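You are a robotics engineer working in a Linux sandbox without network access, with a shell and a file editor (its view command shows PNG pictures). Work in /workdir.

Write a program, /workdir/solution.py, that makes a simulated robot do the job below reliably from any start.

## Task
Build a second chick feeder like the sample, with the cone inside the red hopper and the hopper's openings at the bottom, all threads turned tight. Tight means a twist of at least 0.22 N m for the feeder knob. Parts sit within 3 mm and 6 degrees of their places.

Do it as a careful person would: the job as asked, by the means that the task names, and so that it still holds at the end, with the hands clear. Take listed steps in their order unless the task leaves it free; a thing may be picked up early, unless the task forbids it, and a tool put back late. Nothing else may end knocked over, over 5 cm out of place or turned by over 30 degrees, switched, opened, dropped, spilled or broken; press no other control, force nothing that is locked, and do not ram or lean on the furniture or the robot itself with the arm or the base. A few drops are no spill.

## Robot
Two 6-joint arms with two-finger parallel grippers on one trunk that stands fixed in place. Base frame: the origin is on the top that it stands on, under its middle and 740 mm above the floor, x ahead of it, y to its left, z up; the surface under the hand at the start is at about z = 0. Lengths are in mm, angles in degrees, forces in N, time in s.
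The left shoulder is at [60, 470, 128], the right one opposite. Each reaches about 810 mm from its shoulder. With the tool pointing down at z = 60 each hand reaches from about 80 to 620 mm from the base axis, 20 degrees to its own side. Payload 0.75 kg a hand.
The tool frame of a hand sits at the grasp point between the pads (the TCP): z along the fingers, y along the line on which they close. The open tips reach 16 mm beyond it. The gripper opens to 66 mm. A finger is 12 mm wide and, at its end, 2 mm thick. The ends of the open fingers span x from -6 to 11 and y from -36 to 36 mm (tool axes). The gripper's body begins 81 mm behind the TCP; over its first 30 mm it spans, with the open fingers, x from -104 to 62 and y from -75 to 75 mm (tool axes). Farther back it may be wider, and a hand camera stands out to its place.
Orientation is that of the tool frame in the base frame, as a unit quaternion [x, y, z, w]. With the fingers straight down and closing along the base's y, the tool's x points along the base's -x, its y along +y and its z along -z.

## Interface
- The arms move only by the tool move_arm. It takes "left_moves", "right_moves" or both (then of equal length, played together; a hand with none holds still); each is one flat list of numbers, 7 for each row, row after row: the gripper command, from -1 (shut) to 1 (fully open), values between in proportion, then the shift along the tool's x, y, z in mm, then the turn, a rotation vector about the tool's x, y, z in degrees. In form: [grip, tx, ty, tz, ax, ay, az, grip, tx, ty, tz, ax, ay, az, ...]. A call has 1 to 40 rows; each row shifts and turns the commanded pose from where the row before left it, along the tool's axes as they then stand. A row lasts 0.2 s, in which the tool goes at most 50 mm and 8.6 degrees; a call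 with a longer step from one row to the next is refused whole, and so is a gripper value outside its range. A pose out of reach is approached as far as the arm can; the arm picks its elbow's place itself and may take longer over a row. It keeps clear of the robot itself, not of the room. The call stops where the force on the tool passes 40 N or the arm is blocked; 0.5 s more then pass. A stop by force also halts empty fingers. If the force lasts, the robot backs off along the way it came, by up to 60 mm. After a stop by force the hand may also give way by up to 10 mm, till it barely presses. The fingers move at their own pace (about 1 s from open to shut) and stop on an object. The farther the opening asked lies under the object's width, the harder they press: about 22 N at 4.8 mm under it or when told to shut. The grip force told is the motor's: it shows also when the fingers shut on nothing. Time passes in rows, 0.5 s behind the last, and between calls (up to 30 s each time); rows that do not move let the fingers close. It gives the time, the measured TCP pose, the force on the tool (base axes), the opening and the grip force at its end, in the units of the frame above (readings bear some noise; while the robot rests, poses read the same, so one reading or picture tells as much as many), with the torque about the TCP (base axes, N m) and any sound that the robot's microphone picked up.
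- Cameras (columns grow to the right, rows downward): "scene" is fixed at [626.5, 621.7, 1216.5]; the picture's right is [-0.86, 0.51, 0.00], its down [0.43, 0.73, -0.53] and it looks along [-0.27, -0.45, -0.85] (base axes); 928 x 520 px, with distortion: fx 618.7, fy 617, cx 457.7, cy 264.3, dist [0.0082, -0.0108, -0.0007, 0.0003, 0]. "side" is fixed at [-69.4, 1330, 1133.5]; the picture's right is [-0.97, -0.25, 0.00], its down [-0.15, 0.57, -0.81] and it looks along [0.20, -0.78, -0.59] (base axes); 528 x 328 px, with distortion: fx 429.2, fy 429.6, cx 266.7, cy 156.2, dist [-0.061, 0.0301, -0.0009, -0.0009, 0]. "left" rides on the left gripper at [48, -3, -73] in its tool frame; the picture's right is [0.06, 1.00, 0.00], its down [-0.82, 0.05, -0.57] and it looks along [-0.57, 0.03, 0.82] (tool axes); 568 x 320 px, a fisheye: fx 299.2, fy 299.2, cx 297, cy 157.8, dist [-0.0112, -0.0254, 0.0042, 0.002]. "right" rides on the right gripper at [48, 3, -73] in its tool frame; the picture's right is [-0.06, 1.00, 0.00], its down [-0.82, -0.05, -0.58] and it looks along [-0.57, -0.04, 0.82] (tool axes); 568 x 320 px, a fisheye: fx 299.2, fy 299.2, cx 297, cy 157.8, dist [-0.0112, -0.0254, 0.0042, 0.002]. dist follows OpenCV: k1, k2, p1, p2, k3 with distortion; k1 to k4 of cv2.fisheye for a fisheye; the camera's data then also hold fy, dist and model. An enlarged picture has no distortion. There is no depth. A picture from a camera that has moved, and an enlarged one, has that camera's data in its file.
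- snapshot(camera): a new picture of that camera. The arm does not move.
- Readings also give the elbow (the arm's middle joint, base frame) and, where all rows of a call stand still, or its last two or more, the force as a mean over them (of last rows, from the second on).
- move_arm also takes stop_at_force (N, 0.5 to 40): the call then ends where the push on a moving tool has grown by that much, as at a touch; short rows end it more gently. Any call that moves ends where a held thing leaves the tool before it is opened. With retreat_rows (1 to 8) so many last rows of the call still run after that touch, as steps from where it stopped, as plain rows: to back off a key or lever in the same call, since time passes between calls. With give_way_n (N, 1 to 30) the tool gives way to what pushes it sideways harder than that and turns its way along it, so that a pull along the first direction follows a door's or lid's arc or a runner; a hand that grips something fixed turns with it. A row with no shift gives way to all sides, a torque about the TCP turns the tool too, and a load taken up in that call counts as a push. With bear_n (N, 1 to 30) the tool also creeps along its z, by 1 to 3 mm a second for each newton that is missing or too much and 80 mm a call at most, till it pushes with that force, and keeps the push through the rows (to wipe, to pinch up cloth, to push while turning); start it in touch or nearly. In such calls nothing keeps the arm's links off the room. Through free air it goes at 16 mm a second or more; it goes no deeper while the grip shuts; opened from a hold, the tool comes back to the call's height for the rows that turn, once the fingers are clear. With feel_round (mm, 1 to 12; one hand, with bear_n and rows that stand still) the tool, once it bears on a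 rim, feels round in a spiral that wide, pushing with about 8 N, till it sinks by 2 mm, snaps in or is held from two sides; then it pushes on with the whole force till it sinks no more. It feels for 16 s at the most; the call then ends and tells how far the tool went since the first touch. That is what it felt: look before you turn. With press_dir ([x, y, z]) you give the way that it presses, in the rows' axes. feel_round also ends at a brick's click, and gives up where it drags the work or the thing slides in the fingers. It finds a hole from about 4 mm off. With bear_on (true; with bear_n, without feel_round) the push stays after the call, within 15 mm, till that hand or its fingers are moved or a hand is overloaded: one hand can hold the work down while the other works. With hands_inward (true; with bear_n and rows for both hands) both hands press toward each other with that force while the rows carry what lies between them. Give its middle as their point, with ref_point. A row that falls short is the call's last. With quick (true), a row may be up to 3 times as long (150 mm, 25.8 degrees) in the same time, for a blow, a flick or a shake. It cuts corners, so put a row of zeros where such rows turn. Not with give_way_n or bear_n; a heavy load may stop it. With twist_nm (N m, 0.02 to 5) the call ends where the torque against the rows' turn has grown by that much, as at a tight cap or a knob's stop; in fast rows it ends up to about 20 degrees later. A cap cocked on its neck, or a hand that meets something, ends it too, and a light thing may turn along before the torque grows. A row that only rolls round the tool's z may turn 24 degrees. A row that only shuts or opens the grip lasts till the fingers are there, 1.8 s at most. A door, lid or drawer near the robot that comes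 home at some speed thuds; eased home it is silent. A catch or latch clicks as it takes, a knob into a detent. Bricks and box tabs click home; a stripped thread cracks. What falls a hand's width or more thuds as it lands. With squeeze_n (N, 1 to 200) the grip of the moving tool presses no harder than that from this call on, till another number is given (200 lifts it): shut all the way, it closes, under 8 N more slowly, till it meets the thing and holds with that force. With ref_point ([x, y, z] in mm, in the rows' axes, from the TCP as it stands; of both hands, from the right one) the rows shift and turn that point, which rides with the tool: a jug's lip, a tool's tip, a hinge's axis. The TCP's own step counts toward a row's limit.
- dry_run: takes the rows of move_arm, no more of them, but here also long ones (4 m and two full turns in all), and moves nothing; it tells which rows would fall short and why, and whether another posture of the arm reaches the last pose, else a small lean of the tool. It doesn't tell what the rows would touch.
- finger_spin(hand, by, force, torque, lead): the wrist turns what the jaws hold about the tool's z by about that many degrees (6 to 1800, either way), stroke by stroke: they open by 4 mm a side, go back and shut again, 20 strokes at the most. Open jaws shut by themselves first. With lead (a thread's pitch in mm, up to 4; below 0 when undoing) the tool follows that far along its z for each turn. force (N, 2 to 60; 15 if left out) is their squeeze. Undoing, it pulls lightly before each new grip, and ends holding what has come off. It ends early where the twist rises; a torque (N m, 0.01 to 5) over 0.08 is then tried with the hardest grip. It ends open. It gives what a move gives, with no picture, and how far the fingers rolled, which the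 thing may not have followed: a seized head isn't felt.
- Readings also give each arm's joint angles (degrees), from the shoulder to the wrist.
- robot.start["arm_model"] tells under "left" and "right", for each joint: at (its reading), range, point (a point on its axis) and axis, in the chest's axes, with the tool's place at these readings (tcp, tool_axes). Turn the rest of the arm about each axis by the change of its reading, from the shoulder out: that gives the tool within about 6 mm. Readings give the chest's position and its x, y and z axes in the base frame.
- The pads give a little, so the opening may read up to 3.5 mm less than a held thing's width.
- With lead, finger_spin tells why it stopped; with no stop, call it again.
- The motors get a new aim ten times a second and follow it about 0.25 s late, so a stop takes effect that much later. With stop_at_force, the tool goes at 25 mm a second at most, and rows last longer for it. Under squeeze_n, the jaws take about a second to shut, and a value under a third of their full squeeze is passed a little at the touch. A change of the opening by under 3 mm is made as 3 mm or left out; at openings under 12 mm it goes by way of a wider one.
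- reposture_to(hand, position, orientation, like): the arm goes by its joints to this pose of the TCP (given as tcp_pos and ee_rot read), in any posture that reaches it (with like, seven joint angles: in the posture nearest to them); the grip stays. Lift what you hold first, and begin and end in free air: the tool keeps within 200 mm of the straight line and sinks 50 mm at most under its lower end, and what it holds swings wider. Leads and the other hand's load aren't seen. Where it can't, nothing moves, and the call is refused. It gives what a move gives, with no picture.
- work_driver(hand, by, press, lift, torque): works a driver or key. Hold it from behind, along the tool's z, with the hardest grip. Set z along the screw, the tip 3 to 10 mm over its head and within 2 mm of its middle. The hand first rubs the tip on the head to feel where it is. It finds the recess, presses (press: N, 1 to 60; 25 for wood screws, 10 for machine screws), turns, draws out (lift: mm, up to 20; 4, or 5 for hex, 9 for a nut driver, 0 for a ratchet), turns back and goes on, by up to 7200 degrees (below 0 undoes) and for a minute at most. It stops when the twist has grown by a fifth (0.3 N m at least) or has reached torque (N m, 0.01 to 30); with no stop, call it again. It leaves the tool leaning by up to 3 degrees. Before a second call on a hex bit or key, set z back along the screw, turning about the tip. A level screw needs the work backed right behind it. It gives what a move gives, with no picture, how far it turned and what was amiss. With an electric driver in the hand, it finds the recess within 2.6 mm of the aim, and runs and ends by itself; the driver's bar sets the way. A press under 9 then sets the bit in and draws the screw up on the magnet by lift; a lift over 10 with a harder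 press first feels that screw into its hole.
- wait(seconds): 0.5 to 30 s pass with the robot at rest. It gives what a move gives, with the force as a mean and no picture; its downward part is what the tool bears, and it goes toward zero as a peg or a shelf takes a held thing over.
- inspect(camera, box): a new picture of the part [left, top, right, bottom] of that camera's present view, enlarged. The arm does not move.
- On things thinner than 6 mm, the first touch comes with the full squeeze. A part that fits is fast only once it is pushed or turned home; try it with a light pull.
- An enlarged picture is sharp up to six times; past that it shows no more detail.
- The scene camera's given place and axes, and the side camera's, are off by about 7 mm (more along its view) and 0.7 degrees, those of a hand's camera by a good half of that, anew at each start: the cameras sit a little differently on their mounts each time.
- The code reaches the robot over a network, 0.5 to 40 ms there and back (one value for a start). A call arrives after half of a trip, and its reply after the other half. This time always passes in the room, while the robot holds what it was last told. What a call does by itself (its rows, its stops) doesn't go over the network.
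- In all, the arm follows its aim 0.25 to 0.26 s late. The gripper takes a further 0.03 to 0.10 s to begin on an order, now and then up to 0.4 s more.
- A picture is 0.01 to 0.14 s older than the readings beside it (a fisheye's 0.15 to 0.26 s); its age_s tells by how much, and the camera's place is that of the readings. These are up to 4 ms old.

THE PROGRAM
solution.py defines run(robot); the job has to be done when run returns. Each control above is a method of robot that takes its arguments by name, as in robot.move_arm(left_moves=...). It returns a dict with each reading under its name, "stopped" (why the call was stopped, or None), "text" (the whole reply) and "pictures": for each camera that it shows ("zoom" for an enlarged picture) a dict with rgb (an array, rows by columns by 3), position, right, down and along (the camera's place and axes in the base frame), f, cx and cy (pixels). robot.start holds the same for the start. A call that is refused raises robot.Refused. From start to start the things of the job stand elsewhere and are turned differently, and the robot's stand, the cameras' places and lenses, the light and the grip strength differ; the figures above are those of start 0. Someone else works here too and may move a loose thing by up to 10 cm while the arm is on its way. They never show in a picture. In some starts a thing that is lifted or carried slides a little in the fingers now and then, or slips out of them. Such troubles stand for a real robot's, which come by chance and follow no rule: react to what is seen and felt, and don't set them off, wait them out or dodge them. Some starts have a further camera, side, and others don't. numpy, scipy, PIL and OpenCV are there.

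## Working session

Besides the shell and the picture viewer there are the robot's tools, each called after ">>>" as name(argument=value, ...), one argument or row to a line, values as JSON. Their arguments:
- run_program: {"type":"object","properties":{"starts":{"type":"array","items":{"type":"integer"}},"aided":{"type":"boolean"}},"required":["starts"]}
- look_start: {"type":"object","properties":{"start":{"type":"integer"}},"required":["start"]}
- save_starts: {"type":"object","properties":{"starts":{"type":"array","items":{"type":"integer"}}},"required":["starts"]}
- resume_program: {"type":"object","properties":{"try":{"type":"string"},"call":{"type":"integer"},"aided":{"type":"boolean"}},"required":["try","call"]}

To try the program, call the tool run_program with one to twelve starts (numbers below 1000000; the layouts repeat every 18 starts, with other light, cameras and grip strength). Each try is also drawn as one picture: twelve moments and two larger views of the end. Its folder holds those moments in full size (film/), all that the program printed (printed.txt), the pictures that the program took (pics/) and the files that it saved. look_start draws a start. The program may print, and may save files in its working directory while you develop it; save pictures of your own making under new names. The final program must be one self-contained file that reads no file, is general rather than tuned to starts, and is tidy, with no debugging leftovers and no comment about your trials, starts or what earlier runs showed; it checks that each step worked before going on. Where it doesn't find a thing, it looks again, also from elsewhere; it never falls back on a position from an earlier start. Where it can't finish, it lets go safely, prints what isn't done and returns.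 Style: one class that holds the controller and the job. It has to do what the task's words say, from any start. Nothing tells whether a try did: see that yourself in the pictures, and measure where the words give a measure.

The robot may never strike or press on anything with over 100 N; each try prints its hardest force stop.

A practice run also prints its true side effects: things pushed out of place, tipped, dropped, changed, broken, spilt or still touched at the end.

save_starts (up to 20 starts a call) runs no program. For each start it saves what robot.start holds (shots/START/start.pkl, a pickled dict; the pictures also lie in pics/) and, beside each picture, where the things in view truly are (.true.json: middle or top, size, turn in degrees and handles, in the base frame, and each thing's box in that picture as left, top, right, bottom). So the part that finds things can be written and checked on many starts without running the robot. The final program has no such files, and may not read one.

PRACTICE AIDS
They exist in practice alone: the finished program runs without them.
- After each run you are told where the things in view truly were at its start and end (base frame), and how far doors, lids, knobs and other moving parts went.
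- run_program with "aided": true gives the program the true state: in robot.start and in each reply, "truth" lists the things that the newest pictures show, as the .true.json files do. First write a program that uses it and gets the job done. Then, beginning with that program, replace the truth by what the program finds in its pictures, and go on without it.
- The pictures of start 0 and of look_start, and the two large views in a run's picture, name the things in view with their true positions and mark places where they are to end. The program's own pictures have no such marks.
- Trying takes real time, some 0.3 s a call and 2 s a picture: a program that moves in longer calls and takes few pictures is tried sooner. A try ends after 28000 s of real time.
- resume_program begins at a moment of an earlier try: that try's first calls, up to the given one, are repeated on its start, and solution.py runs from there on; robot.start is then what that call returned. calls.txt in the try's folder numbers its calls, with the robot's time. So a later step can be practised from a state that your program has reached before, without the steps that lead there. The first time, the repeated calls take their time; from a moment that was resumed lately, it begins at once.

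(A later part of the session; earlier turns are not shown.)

```bash
cd /workdir; cat src/b_vision.py
```

```text
# ------------------------------------------------------------------------------------ vision

MARGIN = 54


def model_of(pieces, lines=()):
    """A rigid group of parts, each (name, pose in the group), and of straight edges."""
    tops = [carry(pose, (0, 0, SOLIDS[name].height if name != "dish" else 56)) for name, pose in pieces]
    feet = [pose[:3, 3] for _, pose in pieces]
    middle = np.mean(tops + feet if pieces else np.reshape(lines, (-1, 3)), axis=0)
    return SimpleNamespace(pieces=list(pieces), lines=list(lines), middle=middle)


def part_model(name):
    return model_of([(name, np.eye(4))])


def rack_model(slots):
    corners = [(*(RACK_HALF * sign), RACK_TOP) for sign in ((1, 1), (1, -1), (-1, -1), (-1, 1))]
    pieces = [("bar", upright(x, y, RACK_FOOT)) for x, y in slots] + [("slot", upright(x, y)) for x, y in RACK_SLOTS]
    return model_of(pieces, zip(corners, corners[1:] + corners[:1]))


def feeder_model():
    stack = [(name, upright(z=SEAT[name])) for name in ("ring", "tube", "lid", "knob")]
    return model_of([("dish", np.eye(4))] + stack)


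def finger_model(opening):
    edge = np.array([(13.8, 21.2, -29), (5, 1.3, 16), (5, -0.2, 16), (-5, -0.2, 16), (-21.5, 4.4, -29)])
    sides = [(edge + (0, opening / 2, 0)) * (1, side, 1) for side in (1, -1)]
    return model_of([], [(side[i], side[i + 1]) for side in sides for i in (0, 2, 3)])


def distort(lens, rays):
    """Pixels of a raw picture for rays given as (x / z, y / z)."""
    matrix = np.array([[lens["f"], 0, lens["cx"]], [0, lens.get("fy", lens["f"]), lens["cy"]], [0, 0, 1]])
    terms = np.array(lens.get("dist", np.zeros(5)), float)
    rays = np.asarray(rays, float).reshape(-1, 2)
    if lens.get("model") == "fisheye":
        return cv2.fisheye.distortPoints(rays[None], matrix, terms)[0]
    return cv2.projectPoints(np.c_[rays, np.ones(len(rays))], np.zeros(3), np.zeros(3), matrix, terms)[0][:, 0]


def camera_of(picture):
    axes = np.array([picture["right"], picture["down"], picture["along"]]).T
    return frame(Rotation.from_matrix(axes).as_matrix(), picture["position"])


def view_of(picture, camera):
    """A picture without distortion, with the camera's pose and a mask of what not to trust."""
    rgb, focal, centre = picture["rgb"], picture["f"], np.array([picture["cx"], picture["cy"]])
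    blind = np.zeros(rgb.shape[:2], np.uint8)
    if np.any(picture.get("dist", 0)):
        size = np.array(rgb.shape[1::-1]) * (1.4 if picture.get("model") == "fisheye" else 1.0)
        columns, rows = size.astype(int)
        centre = size / 2
        grid = np.stack(np.meshgrid(np.arange(columns), np.arange(rows)), -1)
        source = distort(picture, (grid - centre) / focal).reshape(rows, columns, 2).astype(np.float32)
        blind = ((source < 1) | (source > np.array(rgb.shape[1::-1]) - 2)).any(2).astype(np.uint8)
        rgb = cv2.remap(rgb, source, None, cv2.INTER_CUBIC, borderMode=cv2.BORDER_REPLICATE)
    image = cv2.GaussianBlur(rgb.astype(np.float32) / 255, (0, 0), 0.8)
    return SimpleNamespace(image=image, camera=camera, focal=focal, centre=centre, blind=blind,
                           screens=[], slopes={})


def project(view, points):
    local = (points - view.camera[:3, 3]) @ view.camera[:3, :3]
    return view.centre + view.focal * local[..., :2] / np.maximum(local[..., 2:], 1)


def depth_in(view, point):
    return max((point - view.camera[:3, 3]) @ view.camera[:3, 2], 30)


def blot_out(view, points):
    """Masks the convex outline of the points."""
    ahead = (points - view.camera[:3, 3]) @ view.camera[:3, 2] > 8
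    if ahead.sum() > 2:
        hull = cv2.convexHull(np.clip(project(view, points[ahead]), -8000, 8000).astype(np.int32))
        cv2.fillConvexPoly(view.blind, hull, 1)
        cv2.polylines(view.blind, [hull], True, 1, 2 * int(view.focal / 120) + 3)


def in_sight(view, pixels):
    rows, columns = view.blind.shape
    inside = (pixels > 3).all(-1) & (pixels < (columns - 4, rows - 4)).all(-1)
    inside[inside] = view.blind[pixels[inside][:, 1].astype(int), pixels[inside][:, 0].astype(int)] == 0
    return inside


def screened(profile, points, eye, margin=0.6):
    """Tells for each point whether the solid of revolution hides it from the eye."""
    span = length(eye - points)[:, None]
    ray = (eye - points) / span
    x, y, z = points.T[..., None]
    dx, dy, dz = ray.T[..., None]
    low, high = profile[:-1], profile[1:]
    flat = np.abs(high[:, 1] - low[:, 1]) < 1e-6
    reach = (low[flat, 1] - z) / np.where(np.abs(dz) < 1e-9, 1e-9, dz)
    radius = np.hypot(x + reach * dx, y + reach * dy)
    inner, outer = np.sort([low[flat, 0], high[flat, 0]], axis=0)
    hidden = ((reach > margin) & (reach < span) & (radius >= inner) & (radius < outer)).any(1)
    low, rise = low[~flat], (high - low)[~flat]
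    slope = rise[:, 0] / rise[:, 1]
    level = low[:, 0] + slope * (z - low[:, 1])
    a = dx * dx + dy * dy - (slope * dz)**2
    b = x * dx + y * dy - level * slope * dz
    square = b * b - a * (x * x + y * y - level**2)
    for sign in (1, -1):
        reach = (-b + sign * np.sqrt(np.maximum(square, 0))) / np.where(np.abs(a) < 1e-9, 1e-9, a)
        share = (z + reach * dz - low[:, 1]) / rise[:, 1]
        hidden |= ((square > 1e-3) & (reach > margin) & (reach < span) & (share >= 0) & (share <= 1)).any(1)
    return hidden


def outline(part, eye, step):
    """Points and tangents on the rims and side contours of a part, as seen from the eye."""
    circles = [(0, 0, *part.profile[i, ::-1]) for i in part.rims]
    circles += [(x, y, *part.sockets) for x, y in SOCKETS] if part.sockets else []
    points, tangents = [], []
    for x, y, z, radius in circles:
        count = int(np.clip(2 * np.pi * radius / step, 8, 160))
        angle = (np.arange(count) + 0.37) * 2 * np.pi / count
        points.append(np.c_[x + radius * np.cos(angle), y + radius * np.sin(angle), z + 0 * angle])
        tangents.append(np.c_[-np.sin(angle), np.cos(angle), 0 * angle])
    for low, rise in zip(part.profile[:-1], np.diff(part.profile, axis=0)):
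        if rise[1] < 2.4:
            continue
        cosine = (low[0] + rise[0] * (eye[2] - low[1]) / rise[1]) / max(length(eye[:2]), 1e-6)
        if abs(cosine) > 0.98:
            continue
        count = int(np.clip(length(rise) / step, 1, 40))
        radius, z = (low + rise * (np.arange(count)[:, None] + 0.5) / count).T
        for angle in np.arctan2(eye[1], eye[0]) + np.arccos(cosine) * np.array([1, -1]):
            points.append(np.c_[radius * np.cos(angle), radius * np.sin(angle), z])
            along = np.array([rise[0] * np.cos(angle), rise[0] * np.sin(angle), rise[1]])
            tangents.append(np.tile(along / length(rise), (count, 1)))
    return np.vstack(points), np.vstack(tangents)


def edge_points(model, eye, step, screens=()):
    """Points and tangents on the model's edges that the eye can see, in the model's frame."""
    points, tangents = [], []
    for name, pose in model.pieces:
        if SOLIDS[name].rims:
            on_part, along = outline(SOLIDS[name], carry(invert(pose), eye), step)
            points.append(carry(pose, on_part))
            tangents.append(along @ pose[:3, :3].T)
    for start, end in np.array(model.lines, float):
        count = int(length(end - start) / step) + 1
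        points.append(start + (end - start) * (np.arange(count)[:, None] + 0.5) / count)
        tangents.append(np.tile((end - start) / length(end - start), (count, 1)))
    points, tangents = np.vstack(points), np.vstack(tangents)
    for name, pose in model.pieces + list(screens):
        back = invert(pose)
        seen = ~screened(SOLIDS[name].profile, carry(back, points), carry(back, eye))
        points, tangents = points[seen], tangents[seen]
    return points, tangents


def visible_edges(view, model, pose, spacing=7):
    back = invert(pose)
    step = spacing * depth_in(view, carry(pose, model.middle)) / view.focal
    screens = [(name, back @ place) for name, place in view.screens]
    return edge_points(model, carry(back, view.camera[:3, 3]), step, screens)


def trace(view, pose, points, tangents):
    """Pixels and unit directions of those edge points that are in sight."""
    pixels = project(view, carry(pose, points))
    ways = project(view, carry(pose, points + 0.05 * tangents)) - pixels
    seen = in_sight(view, pixels)
    return points[seen], pixels[seen], ways[seen] / (length(ways[seen])[:, None] + 1e-9)


def edges_across(view, pixels, ways, reach):
    """Offsets and strengths (0 to 1) of the picture's edges on short lines across the given ones."""
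    normals = np.c_[-ways[:, 1], ways[:, 0]]
    steps = np.arange(-reach - 2, reach + 3, dtype=np.float32)
    colours = 0
    for along in (-2, 0, 2):
        spots = ((pixels + along * ways)[:, None] + steps[:, None] * normals[:, None]).astype(np.float32)
        colours = colours + cv2.remap(view.image, spots, None, cv2.INTER_LINEAR,
                                      borderMode=cv2.BORDER_REPLICATE) / 3
    change = length(colours[:, 2:] - colours[:, :-2]) / 2
    before, here, after = change[:, :-2], change[:, 1:-1], change[:, 2:]
    offsets = steps[2:-2] + np.clip(0.5 * (before - after) / np.minimum(before - 2 * here + after, -1e-9), -0.5, 0.5)
    contrast = here / (2 * np.sqrt(colours[:, 2:-2].mean(2) + 0.01))
    strengths = np.where((here >= before) & (here > after), np.clip((contrast - 0.008) / 0.024, 0, 1), 0)
    return normals, offsets, strengths


def align(view, model, edges, pose, prior, doubt, reaches):
    """Draws the model's edges onto the picture's, held to the prior pose as firmly as doubt says."""
    stiffness = 1 / np.r_[doubt[:3], np.radians(doubt[3:])]**2
    axes, eye = view.camera[:3, :3], view.camera[:3, 3]
    for reach in reaches:
        points, pixels, ways = trace(view, pose, *edges)
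        if len(points) < max(12, 0.15 * len(edges[0])):
            return SimpleNamespace(pose=pose, score=0.0, spread=None)
        normals, offsets, strengths = edges_across(view, pixels, ways, reach)
        rows = np.arange(len(points))
        for scale in (reach / 2, reach / 3, max(reach / 5, 0.7)):
            places, middle = carry(pose, points), carry(pose, model.middle)
            misses = offsets - ((project(view, places) - pixels) * normals).sum(1)[:, None]
            weights = strengths / (1 + (misses / scale)**2)**2
            best = weights.argmax(1)
            misses, weights = misses[rows, best], weights[rows, best] * 0.25 / scale**2
            local = (places - eye) @ axes
            slopes = np.c_[normals, -(normals * local[:, :2]).sum(1) / local[:, 2]]
            slopes = slopes * (view.focal / local[:, 2:]) @ axes.T
            jacobian = np.c_[slopes, np.cross(places - middle, slopes)]
            pull = np.r_[carry(prior, model.middle) - middle,
                         np.radians(vector_of(prior[:3, :3] @ pose[:3, :3].T))]
            firmness = (jacobian * weights[:, None]).T @ jacobian + np.diag(stiffness)
            step = np.linalg.solve(firmness, jacobian.T @ (weights * misses) + pull * stiffness)
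            pose = nudged(pose, model.middle, step)
    good = (np.abs(misses) < max(1.3, 0.3 * view.focal / depth_in(view, middle))) * np.minimum(3 * strengths[rows, best], 1)
    return SimpleNamespace(pose=pose, score=good.mean(), spread=np.linalg.inv(firmness) * len(points))


def nudged(pose, middle, step):
    axes = Rotation.from_rotvec(step[3:]).as_matrix() @ pose[:3, :3]
    return frame(axes, carry(pose, middle) + step[:3] - axes @ middle)


def slopes_of(view, shrink):
    """The gradients, across and down, of the picture at a reduced size."""
    if shrink not in view.slopes:
        image = cv2.resize(np.sqrt(view.image + 0.004), None, fx=1 / shrink, fy=1 / shrink, interpolation=cv2.INTER_AREA)
        view.slopes[shrink] = [np.pad(cv2.Sobel(image, cv2.CV_32F, *order) / 8, [(MARGIN, MARGIN)] * 2 + [(0, 0)])
                               for order in ((1, 0), (0, 1))]
    return view.slopes[shrink]


def best_shifts(view, model, pose, span, level, spacing=10):
    """(votes, pose) for the two shifts, by up to span across the view or along the table, that match best."""
    middle = carry(pose, model.middle)
    depth = depth_in(view, middle)
    _, pixels, ways = trace(view, pose, *visible_edges(view, model, pose, spacing))
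    shrink = max(1, int(span * view.focal / depth / 25))
    cells = int(span * view.focal / depth / shrink) + 1
    across, down = slopes_of(view, shrink)
    votes = np.zeros((2 * cells + 1,) * 2)
    for (x, y), (c, s) in zip(np.round((pixels + 0.5) / shrink - 0.5).astype(int) + MARGIN, ways):
        window = np.s_[y - cells:y + cells + 1, x - cells:x + cells + 1]
        a, b = across[window], down[window]
        votes += np.clip(length(b * c - a * s) - length(a * c + b * s), -0.02, 0.04)
    peaks = np.argwhere(votes == cv2.dilate(votes, np.ones((5, 5))))
    shifts = []
    for y, x in sorted(peaks, key=lambda peak: -votes[tuple(peak)])[:2]:
        place = middle + view.camera[:3, :2] @ (x - cells, y - cells) * shrink * depth / view.focal
        ray = place - view.camera[:3, 3]
        if level and ray[2] < -0.25 * length(ray):
            place = place + ray * (middle[2] - place[2]) / ray[2]
        shifts.append((votes[y, x] / (len(pixels) + 10), moved(pose, place - middle)))
    return shifts


def fit(view, model, guess, doubt, span=0.0, turns=(0,)):
    """The model's pose in the view, with the share of its edges that the picture bears out."""
    doubt = np.array(doubt, float)
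    results = []
    shifts = best_shifts(view, model, guess, span, doubt[2] < 4) if span else []
    for start in [guess] + [pose for _, pose in shifts]:
        for turn in turns:
            prior, pose = guess @ upright(yaw=turn), start @ upright(yaw=turn)
            results.append((align(view, model, visible_edges(view, model, pose), pose, prior, doubt,
                                  (24, 16, 10, 6, 4, 3)), prior))
    best, prior = max(results, key=lambda result: result[0].score)
    if best.spread is None:
        return best
    edges = visible_edges(view, model, best.pose)
    best = align(view, model, edges, best.pose, prior, doubt, (5, 3, 3))
    random, idle = np.random.default_rng(0), 0
    while idle < 8 and best.spread is not None:
        step = np.linalg.cholesky(best.spread) @ random.normal(size=6) * random.uniform(0.5, 2)
        trial = align(view, model, edges, nudged(best.pose, model.middle, step), prior, doubt, (8, 5, 3, 3))
        idle = 0 if trial.score > best.score + 0.02 else idle + 1
        best = max(best, trial, key=lambda result: result.score)
    return best


def silhouette(model, eye, gap):
    """Pairs of points in the model's frame that the eye sees on the model and just beside it."""
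    if model.lines:
        rim = np.vstack([np.linspace(a, b, 9)[1:-1] for a, b in model.lines]) * (1, 1, 0)
        outward = np.sign(rim) * (np.abs(rim) > np.r_[RACK_HALF - 0.1, 1])
        return rim - 7 * outward + (0, 0, RACK_TOP), rim + 20 * outward + (0, 0, RACK_TOP / 2)

    def covered(points):
        behind = points + 3 * (points - eye)
        return np.any([screened(SOLIDS[name].profile, carry(invert(pose), behind), carry(invert(pose), eye))
                       for name, pose in model.pieces], axis=0)

    points, tangents = edge_points(model, eye, max(SOLIDS[name].radius for name, _ in model.pieces) / 4.5)
    normals = np.cross(tangents, points - eye)
    normals *= gap / length(normals)[:, None]
    on, beside = np.vstack([points + normals, points - normals]), np.vstack([points - normals, points + normals])
    border = covered(on) & ~covered(beside)
    on, beside = on[border], beside[border]
    core = (0.25 * on + 0.75 * model.middle)[::2]
    return np.vstack([on, core[covered(core)]]), np.vstack([beside, beside[::2][covered(core)]])


def tint_of(view, colour):
    """A map on which a part of that colour stands about 1 or more above the table."""
    image = view.image + 0.02
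    if colour == "wood":
        return np.log(image.sum(2)) / 0.45
    return cv2.GaussianBlur(np.log(image[..., 0] / image[..., 1]), (0, 0), 0.8) / (0.5 if colour == "red" else 0.2)


def contrast(view, tint, on, beside, least_seen=0.8):
    """How well pairs of points, along the last but one axis, show a part against the table."""
    pixels = project(view, np.stack([on, beside]))
    seen = in_sight(view, pixels).all(0)
    x, y = np.moveaxis(np.where(seen[..., None], pixels + 0.5, 0).astype(int), -1, 0)
    steps = np.clip(tint[y[0], x[0]] - tint[y[1], x[1]], -0.5, 1)
    return (steps * seen).sum(-1) / np.maximum(seen.sum(-1), least_seen * max(seen.shape[-1], 1))


def stands_out(view, model, pose, colour, least_seen):
    on, beside = silhouette(model, carry(invert(pose), view.camera[:3, 3]), 2.5)
    return contrast(view, tint_of(view, colour), carry(pose, on), carry(pose, beside), least_seen)


def spot(view, model, colour, places):
    """The likeliest poses, best first, for the model standing upright at one of the places."""
    tint, eye = tint_of(view, colour), view.camera[:3, 3]
    places = places[in_sight(view, project(view, places + model.middle * (0, 0, 1)))]
    toward = eye - places
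    bands = (length(toward[:, :2]) / 50).astype(int)
    gap = 8 if model.lines else 1.5 + max(SOLIDS[name].radius for name, _ in model.pieces) / 14
    found = []
    for band in np.unique(bands):
        here = places[bands == band]
        pairs = np.stack(silhouette(model, np.array([50 * band + 25, 0, eye[2]]), gap))
        facing = np.arctan2(eye[1] - here[:, 1], eye[0] - here[:, 0])
        for yaws in [a + 0 * facing for a in np.radians(range(0, 180, 8))] if model.lines else [facing]:
            axes = Rotation.from_euler("z", yaws[:, None]).as_matrix().transpose(0, 2, 1)
            kept = np.arange(len(here))
            for stride, least in ((pairs.shape[1] // 7 + 1, 0.3), (1, 0.5)):
                scores = contrast(view, tint, *(pairs[:, None, ::stride] @ axes[kept] + here[kept, None]))
                kept, scores = kept[scores > least], scores[scores > least]
            found += [(score, *here[i, :2], np.degrees(yaws[i])) for score, i in zip(scores, kept)]
    poses = []
    for score, x, y, yaw in sorted(found, reverse=True):
        if all(length(pose[:2, 3] - (x, y)) > 10 * gap for _, pose in poses):
            poses.append((score, upright(x, y, 0, yaw)))
    return poses[:3]


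def resting_poses(name):
    """The ways in which a part may rest with its middle over the origin."""
    model, poses = part_model(name), [np.eye(4)]
    if name in LYING_LEAN:
        sweep = 180 if name in ("bar", "tube") else 360
        for yaw in np.arange(24) * sweep / 24:
            pose = frame(euler("ZY", [yaw, LYING_LEAN[name]])) @ frame(position=-model.middle)
            poses.append(moved(pose, (0, 0, -carry(pose, solid_points(name))[:, 2].min())))
    return poses


def spot_anyhow(view, name, places):
    """Fits, best first, for a part that stands or lies within about 50 mm of one of the places."""
    model, rests = part_model(name), resting_poses(name)
    places = places[in_sight(view, project(view, places))]
    shifts = [shift for place in places for rest in rests
              for shift in best_shifts(view, model, moved(rest, place), 55, True, 6)]
    guesses = []
    for _, pose in sorted(shifts, key=lambda shift: -shift[0]):
        if len(guesses) < 16 and sum(length(carry(pose, model.middle) - carry(other, model.middle)) < 25
                                     for other in guesses) < 3:
            guesses.append(pose)
    return sorted((fit(view, model, guess, ANYHOW) for guess in guesses), key=lambda found: -found.score)
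```

```bash
cd /workdir; cat src/c_motion.py
```

```text
# ----------------------------------------------------------------------- controller and job

class FeederBuilder:
    def __init__(self, robot):
        self.robot = robot
        self.reading = robot.start
        self.lenses = robot.start["pictures"]
        self.arms = {}
        self.things = {}  # poses of the dish, the loose parts, the rack and the sample
        self.slots = RACK_SLOTS.tolist()  # places in the rack that still hold a bar
        self.fitted = []  # (name, pose on the dish) of the parts that are in place
        self.sightings = []  # views of the dish, from which the arms' errors are reckoned
        self.surveyed = False
        self.last_places = {}  # where parts were when they were last seen or held
        for hand in HANDS:
            shoulder = np.add(robot.start["arm_model"][hand]["point"][1], robot.start["chest position"])
            mount = invert(self.read_pose(hand)) @ camera_of(self.lenses[hand])
            self.arms[hand] = SimpleNamespace(
                shoulder=shoulder, given_mount=mount, seen_mount=mount, mount=mount, offsets=np.zeros(6),
                aim=backward(shoulder, self.read_pose(hand)), sag=np.zeros(6), sense=np.zeros(6),
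                opening=OPEN, held=None)

    # ---- where things are

    def read_pose(self, hand):
        return frame(Rotation.from_quat(self.reading[hand + "_ee_rot"]).as_matrix(), self.reading[hand + "_tcp_pos"])

    def joints(self, hand):
        return backward(self.arms[hand].shoulder, self.read_pose(hand))

    def tool_at(self, hand, joints):
        return forward(self.arms[hand].shoulder, joints + self.arms[hand].offsets)

    def tool(self, hand):
        return self.tool_at(hand, self.joints(hand))

    def joints_for(self, hand, pose):
        return backward(self.arms[hand].shoulder, pose) - self.arms[hand].offsets

    def width(self, hand):
        return self.reading[hand + "_grip_width"]

    def is_holding(self, hand):
        held = self.arms[hand].held
        return held is not None and -4.5 < self.width(hand) - GRIPS[held.name].width < 2

    def push(self, hand, way=DOWN):
        return -np.dot(self.reading[hand + "_ft_force"], way)

    def bearing(self, hand, point):
        x, y = np.subtract(point[:2], self.arms[hand].shoulder[:2])
        return np.degrees(np.arctan2(y, x))

    def distance(self, hand, point):
        return length(np.subtract(point[:2], self.arms[hand].shoulder[:2]))

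    def nearest_first(self, point):
        return sorted(HANDS, key=lambda hand: self.distance(hand, point))

    def reaches(self, hand, pose, spare=0.0):
        joints = self.joints_for(hand, pose)
        return bool(((joints > JOINT_LOW + spare) & (joints < JOINT_HIGH - spare)).all())

    def model(self, name):
        if name == "dish":
            return model_of([("dish", np.eye(4))] + self.fitted)
        if name == "rack":
            return rack_model(self.slots)
        return feeder_model() if name == "sample" else part_model(name)

    def pieces(self, without=None):
        """(name, pose) of all that stands on the table, but for the part at the pose `without`."""
        pieces = [(name, pose @ place) for thing, pose in self.things.items() if pose is not without
                  for name, place in self.model(thing).pieces]
        return [(name, pose) for name, pose in pieces if without is None or not np.allclose(pose, without)]

    def limbs(self, hand):
        """Balls (middle, radius) along the hand and the forearm."""
        arm, tool = self.arms[hand], self.tool(hand)
        azimuth, rise = (self.joints(hand) + arm.offsets)[:2]
        elbow = arm.shoulder + UPPER_ARM * euler("ZY", [azimuth, -rise])[:, 0]
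        wrist = carry(tool, (0, 0, -WRIST_TO_TCP))
        balls = [(carry(tool, point), radius) for point, radius in (
            ((0, 0, -25), 45), ((0, 45, -90), 42), ((0, -45, -90), 42), ((0, 0, -150), 45), ((-75, 0, -130), 40))]
        return balls + [(point, 45) for point in np.linspace(wrist, elbow, 6)]

    def obstacles(self, hand, without=None, both_arms=False):
        columns = [(0, 0, 50, 0, 75), (0, 0, 24, 75, 900)]
        columns += [(*arm.shoulder[:2], 105, 0, 130) for arm in self.arms.values()]
        if both_arms:
            columns += [(x, y, r, z - r, z + r) for (x, y, z), r in self.limbs(OTHER[hand])]
        if "rack" in self.things:
            columns += [(*carry(self.things["rack"], (0, y, 0))[:2], 58, 0, RACK_TOP) for y in (-62, 0, 62)]
        if "sample" in self.things:
            columns.append((*self.things["sample"][:2, 3], 88, 0, 110))
        return columns + [column for name, pose in self.pieces(without) for column in columns_of(name, pose)]

    def hull(self, hand):
        """Points on the hand and on what it holds, in the tool frame."""
        arm = self.arms[hand]
        points = [HAND_BODY, finger_points(max(self.width(hand), arm.opening))]
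        if arm.held:
            points.append(carry(arm.held.pose, solid_points(arm.held.name)))
        return np.vstack(points)

    # ---- moving

    def send(self, hand, aims, **options):
        """Commands the arm through the given joint angles."""
        arm = self.arms[hand]
        last, rows = forward(arm.shoulder, arm.aim), []
        for aim in [*aims, aims[-1]]:
            goal = forward(arm.shoulder, aim)
            step = invert(last) @ goal
            count = int(max(length(step[:3, 3]) / 48, length(vector_of(step)) / 8.4)) + 1
            poses = [between(last, goal, share) for share in np.linspace(0, 1, count + 1)]
            for step in (invert(before) @ after for before, after in zip(poses, poses[1:])):
                rows.append([2 * arm.opening / OPEN - 1, *step[:3, 3], *vector_of(step)])
            last = goal
        for first in range(0, len(rows), 40):
            moves = [float(value) for row in rows[first:first + 40] for value in row]
            self.reading = self.robot.move_arm(**{hand + "_moves": moves}, **options)
            if self.reading["stopped"]:
                self.resync(hand)
                break
        else:
            arm.aim = aims[-1]
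        if arm.held and not arm.opening and not self.is_holding(hand):
            raise Setback(f"the {arm.held.name} isn't between the fingers any more")
        return not self.reading["stopped"]

    def resync(self, hand):
        arm = self.arms[hand]
        arm.sense = np.zeros(6)
        arm.aim = self.joints(hand) + arm.sag

    def bend_elbow(self, hand):
        """Draws in an arm that is stretched out, by its joints: rows could bend its elbow the wrong way."""
        arm, angles = self.arms[hand], self.reading[hand + "_joint angles"]
        if angles[3] < 24:
            aim = self.joints(hand) + (0, 22, 35, 0, -13, 0)
            goal = forward(arm.shoulder, aim)
            self.reading = self.robot.reposture_to(
                hand=hand, position=goal[:3, 3].tolist(), like=np.add(angles, (0, -22, 0, 35, 0, -13, 0)).tolist(),
                orientation=Rotation.from_matrix(goal[:3, :3]).as_quat().tolist())
            arm.aim = aim

    def follow(self, hand, path, touching=False, **options):
        """Takes the joints through the path, aiming ahead of each by its play and its sag."""
        arm = self.arms[hand]
        anchor, aims = self.joints(hand), []
        for joints in np.clip(path, JOINT_LOW - 4, JOINT_HIGH + 4):
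            turning = np.abs(joints - anchor) > 0.06
            arm.sense = np.where(turning, np.sign(joints - anchor), arm.sense)
            anchor = np.where(turning, joints, anchor)
            aims.append(joints + arm.sag + arm.sense * JOINT_PLAY)
        unhindered = self.send(hand, aims, **options)
        if unhindered and not touching:
            arm.sag = np.clip(arm.aim - self.joints(hand) - arm.sense * JOINT_PLAY, -4, 4)
        return unhindered

    def glide(self, hand, goal, pace=12.0, **options):
        """Moves the tool along a straight line, by pace mm a row on average."""
        start = self.tool(hand)
        step = invert(start) @ goal
        rows = int(max(length(step[:3, 3]) / pace, length(vector_of(step)) / 5)) + 3
        shares = np.sin(np.linspace(0, np.pi / 2, rows + 1)[1:])
        return self.follow(hand, [self.joints_for(hand, between(start, goal, s)) for s in shares], **options)

    def advance(self, hand, goal, point, stride=3.0, way=DOWN, slack=0.0, beyond=0.0, push=9.0):
        """Steps a point of the tool one way to where goal has it, or that far beyond, or till it pushes.

        Each step steers out what the point is off to the side by more than slack. Never turning
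        back keeps the joints' friction steady. Returns how far short of its goal the point stays.
        """
        arm, target = self.arms[hand], carry(goal, point)
        miss = target - carry(self.tool(hand), point)
        free, trailing = self.push(hand, way), 0.0
        for _ in range(60):
            gap, pushed = miss @ way, self.push(hand, way) - free
            if gap + beyond < 0.7 or pushed > push + 7 * (trailing <= 2) or trailing > 1.1 * push:
                break
            step = min(max(gap / 3, 3), stride, gap + beyond + 0.3)
            aside = (miss - gap * way) * max(0, 1 - slack / (length(miss - gap * way) + 1e-6))
            if not self.shift_aim(hand, step * way + 0.7 * aside):
                return (target - carry(self.tool(hand), point)) @ way
            miss = target - carry(self.tool(hand), point)
            trailing = max(0, trailing + step - 1.1 * (gap - miss @ way))
            if trailing < 1:
                free = (free + self.push(hand, way)) / 2
                arm.sag = arm.aim - self.joints(hand) - arm.sense * JOINT_PLAY
        return miss @ way

    def rising(self, hand, pose, height):
        """Poses from this one up to the height, drawn in or out as far as the arm's reach asks."""
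        poses = [pose]
        outward = toward(self.bearing(hand, pose[:3, 3]))
        while poses[-1][2, 3] < height - 1:
            higher = moved(poses[-1], (0, 0, min(20, height - poses[-1][2, 3])))
            options = (moved(higher, shift * outward) for shift in sorted(range(-100, 60, 5), key=abs))
            higher = next((option for option in options if self.reaches(hand, option)), None)
            if higher is None:
                break
            poses.append(higher)
        return poses

    def route(self, hand, goal, height):
        """Joint angles that lead up to the height, across and down to the goal, in steps of a row."""
        up, down = self.rising(hand, self.tool(hand), height), self.rising(hand, goal, height)[::-1]
        start, end = self.joints_for(hand, up[-1]), self.joints_for(hand, down[0])
        rows = int(max(np.abs((end - start) / (3.5, 3.5, 5, 6, 6, 7.5)).max(), 1)) + 1
        across = []
        for share in np.linspace(0, 1, rows + 1)[1:-1]:
            pose = self.tool_at(hand, start + share * (end - start))
            across.append(self.rising(hand, pose, up[-1][2, 3] + share * (down[0][2, 3] - up[-1][2, 3]))[-1])
        path = [self.joints_for(hand, pose) for pose in up + across + down]
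        return path[1:-1] + [path[-1] + share * (path[-2] - path[-1]) for share in (0.4, 0.12, 0)]

    def free_route(self, hand, goal):
        """A route that is clear of all that is known and high over all that may have moved, or None."""
        hull, columns, start = self.hull(hand), self.obstacles(hand, both_arms=True), self.tool(hand)
        wanted = min(14, *(clearance(carry(pose, hull), columns) - 3 for pose in (start, goal)))
        high = SAFE_HEIGHT - min(carry(moved(pose, -pose[:3, 3]), hull)[:, 2].min() for pose in (start, goal))
        step = invert(start) @ goal
        near = length(goal[:2, 3] - start[:2, 3]) < 90 and length(vector_of(step)) < 45 and wanted > 3
        best = (-np.inf, None)
        for height in [0, max(start[2, 3], goal[2, 3]) + 25] * bool(near) + [high, high + 40, high + 90, high - 40]:
            path = self.route(hand, goal, height)
            room = min(clearance(carry(self.tool_at(hand, joints), hull), columns) for joints in path)
            best = max(best, (room, path), key=lambda option: option[0])
            if room >= wanted:
                break
        return best[1] if best[0] >= min(wanted, 3) else None

    def travel(self, hand, goal, detour=True):
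        """Takes the tool to the goal; where there is no direct route, with both arms drawn back first."""
        if not self.reaches(hand, goal, -4):
            raise Setback(f"the {hand} hand can't reach its goal")
        path = self.free_route(hand, goal)
        if path is None and detour:
            for each in (OTHER[hand], hand):
                self.park(each)
            path = self.free_route(hand, goal)
        if path is None:
            raise Setback(f"the {hand} hand has no free way")
        if not self.follow(hand, path):
            raise Setback(f"the {hand} hand met something on its way")

    def outlook(self, hand, bearing, radius=230.0, tilt=-8.0):
        """A pose high over the table at that bearing from the shoulder, counted toward the middle."""
        axes = euler("z", INWARD[hand] * bearing)
        return frame(pointing(INWARD[hand] * bearing, tilt),
                     self.arms[hand].shoulder * (1, 1, 0) + axes @ (radius, 0, 330))

    def park(self, hand):
        home = self.outlook(hand, 5, 270, 0)
        if length(home[:3, 3] - self.tool(hand)[:3, 3]) > 30:
            self.travel(hand, home, detour=False)

    def shift_aim(self, hand, shift):
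        arm = self.arms[hand]
        aim, shares = forward(arm.shoulder, arm.aim), np.linspace(0, 1, int(length(shift) / 3.5) + 2)[1:]
        return self.send(hand, [backward(arm.shoulder, moved(aim, share * shift)) for share in shares])

    def roll(self, hand, angle, **options):
        """Turns the last joint alone to that angle."""
        aim = self.arms[hand].aim
        angles = np.linspace(aim[5], angle, int(abs(angle - aim[5]) / 58) + 2)[1:]
        return self.send(hand, [np.r_[aim[:5], angle] for angle in angles], **options)

    def set_opening(self, hand, opening, **options):
        self.arms[hand].opening = float(np.clip(opening, 0, OPEN))
        self.send(hand, [self.arms[hand].aim], **options)
```

```bash
cd /workdir; cat src/d_look.py; cat src/e_handle.py
```

```text
    # ---- looking

    def take_view(self, camera, target=None, radius=0.0):
        """A new picture; with a target, enlarged round a ball there. None if that is out of sight."""
        if target is None:
            picture = self.robot.snapshot(camera=camera)["pictures"][camera]
        else:
            lens = self.lenses[camera]
            eye = self.tool(camera) @ self.arms[camera].mount if camera in HANDS else camera_of(lens)
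            x, y, z = carry(invert(eye), target)
            if z < 20:
                return None
            half = max(radius * length((x, y, z)) / z**2, 0.1)
            corners = distort(lens, np.array([x, y]) / z + half * np.array([(-1, -1), (1, -1), (1, 1), (-1, 1)]))
            low = np.maximum(corners.min(0), 0).astype(int)
            high = np.minimum(corners.max(0), lens["rgb"].shape[1::-1]).astype(int)
            if (high - low).min() < 16:
                return None
            picture = self.robot.inspect(camera=camera, box=[*low.tolist(), *high.tolist()])["pictures"]["zoom"]
        eye, joints = camera_of(picture), None
        if camera in HANDS:
            arm = self.arms[camera]
            joints = backward(arm.shoulder, eye @ invert(arm.given_mount))
            eye = self.tool_at(camera, joints) @ arm.mount
        view = view_of(picture, eye)
        view.joints = joints
        return view

    def look(self, camera, target=None, radius=0.0):
        """A new view in which the robot's own hands are masked."""
        view = self.take_view(camera, target, radius)
        for hand in HANDS if view else ():
            tool, fingers = self.tool(hand), finger_points(self.width(hand))
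            if hand == camera:
                tool = view.camera @ invert(self.arms[hand].mount)
            for side in (fingers[fingers[:, 1] > 0], fingers[fingers[:, 1] < 0]):
                blot_out(view, carry(tool, side[side[:, 2] > -30]))
                blot_out(view, carry(tool, side[side[:, 2] < -25]))
            if hand != camera:
                for middle, size in self.limbs(hand)[1:]:
                    blot_out(view, middle + box_points((-0.75 * size,) * 3, (0.75 * size,) * 3, 99))
        return view

    def screens(self, without=()):
        """What may hide things: all parts on the table and in the hands, but those at the given poses."""
        pieces = self.pieces() + [(arm.held.name, self.tool(hand) @ arm.held.pose)
                                  for hand, arm in self.arms.items() if arm.held]
        return [(name, pose) for name, pose in pieces
                if not any(name == other and np.allclose(pose, place, atol=0.01) for other, place in without)]

    def measure(self, camera, name, guess, span=12.0, doubt=ON_TABLE, turns=(0,), own=None):
        """Fits a thing near the guess in an enlarged view; None where the picture doesn't bear it out."""
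        model = self.model(name)
        size = max(length(carry(place, solid_points(part)) - model.middle).max() for part, place in model.pieces)
        size += 25 * bool(model.lines)
        view = self.look(camera, carry(guess, model.middle), min(size, 125) + span + 4)
        if view is None:
            return None
        own = self.things.get(name, guess) if own is None else own
        view.screens = self.screens([(part, own @ place) for part, place in model.pieces])
        found = fit(view, model, guess, doubt, span, turns)
        found.view = view
        return found if found.score > 0.55 else None

    def viewpoints(self, hand, target, distances, tilts=(0, 20, 40, -15), turns=(0, 30, -30, 60, -60, 95, -95)):
        """Free poses from which the hand's camera has the target in the clear part of its picture."""
        hull, columns, screens = self.hull(hand), self.obstacles(hand, both_arms=True), self.screens()
        eye, sight = self.arms[hand].mount[:3, 3], euler("y", -21)[:, 2]
        for distance in distances:
            for tilt in tilts:
                for turn in turns:
                    axes = pointing(self.bearing(hand, target) + turn, tilt)
                    pose = frame(axes, target - axes @ (eye + distance * sight))
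                    if not self.reaches(hand, pose, 4) or clearance(carry(pose, hull), columns) < 30:
                        continue
                    if not any(screened(SOLIDS[name].profile, carry(invert(place), [target]),
                                        carry(invert(place), carry(pose, eye)), 60)[0]
                               for name, place in screens if name != "dish"):
                        yield pose

    def face(self, hand, target, distance, alone=True, **options):
        """Takes the hand's camera to where it sees the target well; False if there is no such place."""
        if alone:
            self.make_way(hand, target)
        for pose in self.viewpoints(hand, target, distance * np.array([1, 1.25, 1.55, 1.9]), **options):
            if self.free_route(hand, pose):
                self.travel(hand, pose)
                return True
        return False

    def make_way(self, hand, place):
        """Parks the other hand if it stands anywhere near the place."""
        if min(length(middle[:2] - place[:2]) for middle, _ in self.limbs(OTHER[hand])) < 330:
            self.park(OTHER[hand])

    # ---- finding the parts

    def tour(self, near=None):
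        """Takes the hands to one outlook after another, first over a given place, and names each hand there."""
        for hand in self.nearest_first(near) if near is not None else ():
            if self.face(hand, near * (1, 1, 0), 330):
                yield hand
        for radius, tilt, bearings in ((230, -8, (55, 25, 80, -5)), (380, -5, (40, 65, 15, -15)), (200, 12, (70, 40, 10))):
            for hand in HANDS:
                self.park(OTHER[hand])
                for bearing in bearings:
                    self.travel(hand, self.outlook(hand, bearing, radius, tilt))
                    yield hand

    def find_standing(self, hand, view, name, rough=False):
        """Spots a thing on the bare table in the view and confirms it in an enlarged one; or None."""
        for part, pose in self.screens():
            blot_out(view, carry(pose, solid_points(part)))
        if "rack" in self.things:
            blot_out(view, carry(self.things["rack"], box_points((*-RACK_HALF, 0), (*RACK_HALF, RACK_TOP), 300)))
        model, colour = self.model(name), SOLIDS[name].colour if name in SOLIDS else "wood"
        small = name in ("bar", "cone", "tube", "lid", "knob")
        turns = {"dish": (0, 17, 34), "ring": (0, 17, 34), "rack": (0, 180)}.get(name, (0,))
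        if name == "dish" and self.fitted:
            model = model_of([piece for piece in model.pieces if piece[0] != "bar"])
            turns = np.arange(21) * SOCKET_STEP / 3
        places = box_points((-60, -720, 0), (700, 720, 0), 3 if small else 6)[::2]
        for score, guess in spot(view, model, colour, places):
            if score > (0.5 if name == "sample" else 0.62):
                doubt = (30, 30, 20, 4, 4, 8) if rough else (25, 25, 2, 0.6, 0.6, 8)
                found = self.measure(hand, name, guess, 10 if small else 25, doubt, turns)
                if found and self.is_credible(name, found):
                    return found
        return None

    def is_credible(self, name, found, least_seen=0.8):
        if name == "sample":
            return True
        colour = SOLIDS[name].colour if name in SOLIDS else "wood"
        least = {"rack": 0.76, "dish": 0.62 if self.fitted else 0.68}.get(name, 0.68)
        return found.score > least and stands_out(found.view, self.model(name), found.pose, colour, least_seen) > 0.5

    def find_fallen(self, hand, view, name):
        """Spots a part that stands or lies on the table or on other things, and confirms it; or None."""
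        places = box_points((-40, -700, 0), (680, 700, 0), 85)[::2]
        if any(part == "ring" for part, _ in self.fitted):
            top = SEAT["ring"] + SOLIDS["ring"].height
            places = np.vstack([places, carry(self.things["dish"], [(*socket, top) for socket in SOCKETS])])
        view.screens, results = self.screens(), []
        for rough in spot_anyhow(view, name, places)[:4]:
            found = rough.score > 0.6 and self.measure(hand, name, rough.pose, 6, ANYHOW)
            if found:
                results += [found, fit(found.view, part_model(name), found.pose @ end_over_end(name), ANYHOW)]
        return max((found for found in results if found.score > 0.72), key=lambda found: found.score, default=None)

    def search(self, names, rough=False):
        """Looks over the table till the named things are found. The sample only needs avoiding."""
        for count, hand in enumerate(self.tour()):
            view = self.look(hand)
            for name in names:
                found = name not in self.things and self.find_standing(hand, view, name, rough)
                if found:
                    self.things[name] = found.pose
            if all(name in self.things or (name == "sample" and count > 6) for name in names):
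                return

    def require(self, name):
        if name not in self.things:
            self.search([name], rough=not self.surveyed)
        if name not in self.things:
            raise Setback(f"the {name} can't be found")

    # ---- calibration

    def sight_fingers(self, hand):
        """Finds where the camera truly sits, from the outline of the fingers against the dish."""
        arm, results = self.arms[hand], []
        for opening in (40, 24):
            self.set_opening(hand, opening)
            view = self.take_view(hand, carry(self.tool(hand), (0, 0, 8)), 50)
            view.camera = arm.given_mount
            model = finger_model(self.width(hand))
            results.append(max((fit(view, model, frame(position=depth * arm.given_mount[:3, 2]),
                                    (5, 5, 5, 0.4, 0.4, 0.4), 6) for depth in (-8, 0, 8)),
                               key=lambda result: result.score))
        self.set_opening(hand, OPEN)
        tips = [carry(result.pose, (0, 0, FINGERTIP)) for result in results]
        if min(result.score for result in results) < 0.6 or length(tips[0] - tips[1]) > 2:
            return False
        arm.mount = arm.seen_mount = moved(arm.given_mount, (0, 0, FINGERTIP) - np.mean(tips, axis=0))
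        return True

    def sight_dish(self, hand, spot_number):
        """Records one view of the dish for the calibration."""
        known = sum(sighting.hand == hand for sighting in self.sightings) >= 3
        found = self.measure(hand, "dish", self.things["dish"], 20 if known else 70, (40, 40, 25, 5, 5, 8),
                             (0,) if known else (0, 17, -17))
        if found is None or found.score < 0.68:
            return False
        self.sightings.append(SimpleNamespace(hand=hand, joints=found.view.joints, spot=spot_number,
                                              seen=invert(found.view.camera) @ found.pose))
        return True

    def solve_arms(self):
        """Fits joint offsets and camera mounts such that all views show the dish flat at one spot."""
        middle, tip = (0, 0, 28), frame(position=(0, 0, FINGERTIP))
        spots = sorted({sighting.spot for sighting in self.sightings})

        def adopt(values):
            for arm, own in zip(self.arms.values(), values[:24].reshape(2, 12)):
                arm.offsets = own[:6]
                arm.mount = tip @ frame(rotation_of(own[6:9]), own[9:]) @ invert(tip) @ arm.seen_mount

        def dish_in(sighting):
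            return self.tool_at(sighting.hand, sighting.joints) @ self.arms[sighting.hand].mount @ sighting.seen

        def misses(values):
            adopt(values)
            rows = []
            for sighting in self.sightings:
                x, y, yaw = values[24:].reshape(-1, 3)[spots.index(sighting.spot)]
                dish = dish_in(sighting)
                turns = dish[0, 2] * 57.3, dish[1, 2] * 57.3, wrap(yaw_of(dish) - yaw, SOCKET_STEP)
                rows.append(np.r_[(carry(dish, middle) - (x, y, 28)) / 0.5, np.divide(turns, 0.15)]
                            * min(1, 300 / length(sighting.seen[:3, 3])))
            return np.r_[np.ravel(rows), values[:24] / np.tile([2] * 6 + [0.4] * 3 + [0.4] * 3, 2)]

        latest = [dish_in([s for s in self.sightings if s.spot == number][-1]) for number in spots]
        start = np.r_[np.ravel([np.r_[arm.offsets, np.zeros(6)] for arm in self.arms.values()]),
                      np.ravel([(*dish[:2, 3], yaw_of(dish)) for dish in latest])]
        result = least_squares(misses, start, loss="soft_l1", f_scale=2, max_nfev=25)
        adopt(result.x)
        x, y, yaw = result.x[-3:]
        self.things["dish"] = upright(x, y, 0, yaw)
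        return np.abs(result.fun[:-24]).reshape(-1, 6).max(1)

    def calibrate(self, hand, count, new_spot=False):
        """Views the dish from very different postures and refits the arms after each view."""
        self.park(OTHER[hand])
        number = max((sighting.spot for sighting in self.sightings), default=0) + new_spot
        fingers_seen = self.arms[hand].seen_mount is not self.arms[hand].given_mount
        visited = []
        for _ in range(2 * count):
            dish = self.things["dish"][:3, 3] + (0, 0, 40)
            poses = [pose for pose in self.viewpoints(hand, dish, (300, 380, 480), turns=(0, 40, -40, 80, -80, 125, -125))
                     if pose[2, 3] > SAFE_HEIGHT + 25]
            nearest = min((length(pose[:3, 3] - dish) for pose in poses), default=0)
            poses = [pose for pose in poses if length(pose[:3, 3] - dish) < nearest + 130]
            if not poses:
                break
            postures = [self.joints_for(hand, pose) * (2, 1, 1, 1, 1, 0.5) for pose in poses]
            novelty = [min((length(posture - old) for old in visited), default=0) for posture in postures]
            visited.append(postures[np.argmax(novelty)])
            if not self.free_route(hand, poses[np.argmax(novelty)]):
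                continue
            self.travel(hand, poses[np.argmax(novelty)])
            if not self.sight_dish(hand, number):
                number += 1
                del self.things["dish"]
                self.require("dish")
                self.park(OTHER[hand])
                continue
            if self.solve_arms()[-1] > 12:
                number = self.sightings[-1].spot = number + 1
                self.solve_arms()
            if not fingers_seen:
                fingers_seen = self.sight_fingers(hand)
                self.solve_arms()
            count -= 1
            if count <= 0 and fingers_seen:
                return
        raise Setback(f"the {hand} hand's camera can't be calibrated")

    # ---- choosing how to take a part

    def best_heading(self, hand, place, steps, headings, opening, columns):
        """The heading at which the tool, at place @ turn @ step for all steps, has the most room."""
        hull = np.vstack([HAND_BODY, finger_points(opening)])
        best = SimpleNamespace(merit=-np.inf, room=-np.inf, heading=0.0)
        for heading in headings:
            poses = [upright(*place, heading) @ step for step in steps]
            if not all(self.reaches(hand, pose, 2) and carry(pose, HAND_BODY)[:, 2].min() > 5 for pose in poses):
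                continue
            room = min(clearance(carry(pose, hull), columns) for pose in poses)
            strain = abs(wrap(heading - self.bearing(hand, place))) / 40
            strain += max(0, 50 - min(self.joints_for(hand, pose)[2] for pose in poses)) / 4
            if min(room, 14) - strain > best.merit:
                best = SimpleNamespace(merit=min(room, 14) - strain, room=room, heading=heading)
        return best

    def headings(self, hand, place):
        return self.bearing(hand, place) + np.arange(-165, 166, 15)

    def grips(self, name, tilts=None):
        """Poses of the tool in the frame of the part, which is counted as turned to the tool's heading."""
        grip = GRIPS[name]
        return [frame(pointing(0, tilt), (0, aside, grip.height)) @ frame(position=(0, 0, -PINCH))
                for tilt in tilts or grip.tilts for aside in grip.asides]

    def way_in(self, name):
        """How far the tool stays back, along its fingers, for them to be over the part."""
        return min(SOLIDS[name].height - GRIPS[name].height, 60) + FINGERTIP - PINCH + 9

    def pick_heading(self, hand, name, pose, grip, without=None):
        steps = [grip @ frame(position=(0, 0, -back)) for back in (0, 20, self.way_in(name) + 35)]
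        headings = self.headings(hand, pose[:3, 3])
        columns = self.obstacles(hand, pose if without is None else without)
        if name == "dish":
            columns += columns_of(name, pose)[:1]
        return self.best_heading(hand, pose[:3, 3], steps + [moved(grip, (0, 0, 35))], headings,
                                 GRIPS[name].opening, columns)

    def seat_heading(self, hand, name, seat, grip, headings=None, short=0.0):
        top = (ENTRY[name] if name == "bar" else ROD_TOP) + 14 - seat[2, 3]
        steps = [moved(grip, (0, 0, z)) for z in (short, (short + top) / 2, top)]
        steps.append(steps[0] @ frame(position=(0, 0, -self.way_in(name))))
        headings = self.headings(hand, seat[:3, 3]) if headings is None else headings
        return self.best_heading(hand, seat[:3, 3], steps, headings, min(GRIPS[name].width + 6, OPEN),
                                 self.obstacles(hand))

    # ---- taking and holding

    def pick(self, hand, name, pose, grip, way, lift=32.0, short=0.0):
        """Takes the part from about that pose, with the grip counted from its frame turned that way."""
        arm, back = self.arms[hand], self.way_in(name)

        def grasp(distance):
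            return turned_to(pose, way) @ grip @ frame(position=(0, 0, -distance))

        self.set_opening(hand, GRIPS[name].opening)
        self.make_way(hand, pose[:3, 3])
        self.travel(hand, grasp(back + 35))
        pose = self.locate(hand, name, pose)
        for distance in (back + 18, back + 6):
            self.glide(hand, grasp(distance), 6)
        pose = self.locate(hand, name, pose)
        if self.advance(hand, grasp(0), (0, 0, PINCH), 8, grasp(0)[:3, 2]) > 4:
            self.let_go(hand, name)
            raise Setback(f"the fingers didn't get round the {name}")
        self.set_opening(hand, 0)
        part = pose if SOLIDS[name].sockets else turned_to(pose, way)
        arm.held = SimpleNamespace(name=name, pose=invert(self.tool(hand)) @ part, grip=grip, short=short,
                                   twist=yaw_of(invert(turned_to(pose, way)) @ part), seated=not lift)
        if not self.is_holding(hand):
            self.let_go(hand, name)
            raise Setback(f"the fingers didn't close on the {name}")
        self.forget(name, pose)
        if lift:
            self.glide(hand, moved(self.tool(hand), (0, 0, lift)), 4)

    def forget(self, name, pose):
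        """Notes that the part no longer stands at that pose."""
        self.last_places[name] = pose[:3, 3]
        if self.things.pop(name, None) is None:
            self.slots.remove(min(self.slots, key=lambda slot: length(self.slot_pose(slot)[:3, 3] - pose[:3, 3])))

    def slot_pose(self, slot):
        return self.things["rack"] @ upright(*slot, RACK_FOOT)

    def locate(self, hand, name, pose):
        """The pose of a part that should be near this one, from a new picture."""
        racked = name not in self.things
        if racked:
            found = self.measure(hand, name, pose, 5, (6, 6, 1.2, 1, 1, 1), own=pose)
        elif name == "dish":
            found = self.measure(hand, name, pose)
            found = found if found and found.score > 0.58 else None
        elif lean_of(pose) > 4 or pose[2, 3] > 5:
            found = self.measure(hand, name, pose, 8, np.divide(ANYHOW, 2))
        else:
            found = self.measure(hand, name, pose)
            found = found if found and self.is_credible(name, found, 0.25) else None
        if found is None:
            self.forget(name, pose)
            raise Setback(f"the {name} isn't where it was")
        if racked:
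            shift = found.pose[:3, 3] - pose[:3, 3]
            self.things["rack"] = moved(self.things["rack"], shift)
            return moved(pose, shift)
        self.things[name] = found.pose
        return found.pose

    def check_hold(self, hand):
        """Measures how the part sits between the fingers."""
        arm = self.arms[hand]
        model, part = part_model(arm.held.name), SOLIDS[arm.held.name]
        middle = carry(arm.held.pose, model.middle)
        view = self.look(hand, carry(self.tool(hand), middle), max(part.radius, part.height / 3) + 12)
        view.camera = arm.mount
        found = fit(view, model, arm.held.pose, (4, 1.5, 4, 2, 6, 2), 6)
        if found.score > 0.5:
            arm.held.pose = found.pose

    def let_go(self, hand, name):
        """Takes the push off, opens the fingers and draws them off the part."""
        self.arms[hand].held, self.last_places[name] = None, self.tool(hand)[:3, 3]
        self.follow(hand, [self.joints(hand)], touching=True)
        self.set_opening(hand, min(GRIPS[name].width + 8, OPEN))
        self.glide(hand, self.tool(hand) @ frame(position=(0, 0, -self.way_in(name))), 6)

    def pick_fallen(self, name, seat):
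        """Takes a lying part at a slant, such that the hand can also hold it upright. Tells which hand."""
        lying, hull = self.things[name], np.vstack([HAND_BODY, finger_points(GRIPS[name].opening)])
        options = []
        for pose in [lying] + [lying @ end_over_end(name)] * (name == "bar"):
            for grip in self.grips(name, (45, -45, 35, -35, 55, -55, 62, -62, 20, -20)):
                grip, way = grip @ frame(position=(0, 0, -2.5 * (name == "bar"))), DOWN * np.sign(grip[0, 2])
                steps = [turned_to(pose, way) @ grip @ frame(position=(0, 0, -back))
                         for back in (0, 20, self.way_in(name) + 35)]
                if lean_of(steps[0]) < 124 or carry(steps[0], HAND_BODY)[:, 2].min() < 5:
                    continue
                for hand in (hand for hand in HANDS if all(self.reaches(hand, step, 2) for step in steps)):
                    room = min(clearance(carry(step, hull), self.obstacles(hand, lying)) for step in steps)
                    merit = min(room, 14) - max(0, 50 - self.joints_for(hand, steps[0])[2]) / 4
                    merit -= abs(lean_of(grip) - 135) / 10
                    if name == "bar":
                        merit += self.seat_heading(hand, name, seat, grip).merit
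                    if room > 0 and np.isfinite(merit):
                        options.append((merit, hand, pose, grip, way))
        if not options:
            raise Setback(f"no hand can get at the fallen {name}")
        _, hand, self.things[name], grip, way = max(options, key=lambda option: option[0])
        self.pick(hand, name, self.things[name], grip, way)
        return hand

    # ---- setting down

    def put_down(self, hand, position, heading):
        """Stands the held part there."""
        held = self.arms[hand].held
        place = upright(*position, heading + held.twist)
        if held.name == "dish":
            self.glide(hand, moved(place @ invert(held.pose), (0, 0, 7)), 6)
        else:
            over = 30 + RACK_TOP * (held.name == "bar")
            self.travel(hand, moved(place @ invert(held.pose), (0, 0, over)))
            self.check_hold(hand)
            self.glide(hand, moved(place @ invert(held.pose), (0, 0, over - 18)), 5)
        self.advance(hand, place @ invert(held.pose), held.pose[:3, 3], slack=1, beyond=4, push=6)
        self.let_go(hand, held.name)
        self.things[held.name] = place

    def put_aside(self, hand):
        """Stands the held part on a free spot of the table; a bar goes back into the rack."""
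        held = self.arms[hand].held
        if held.name == "bar":
            places = [self.slot_pose(slot)[:3, 3] for slot in RACK_SLOTS.tolist() if slot not in self.slots]
        else:
            spots, room = self.free_spots(SOLIDS[held.name].radius, None)
            costs = [sum(max(0, self.distance(each, spot) - 470) for each in (hand, self.worker()))
                     + 2 * max(0, 55 - gap) for spot, gap in zip(spots, room)]
            places = [(*spots[index], 0) for index in np.argsort(costs)[:120:4] if room[index] > 10]
        for place in places:
            leave = self.pick_heading(hand, held.name, upright(*place), held.grip)
            if leave.room > 5:
                return self.put_down(hand, place, leave.heading)
        raise Setback(f"there is no place to put the {held.name}")
```

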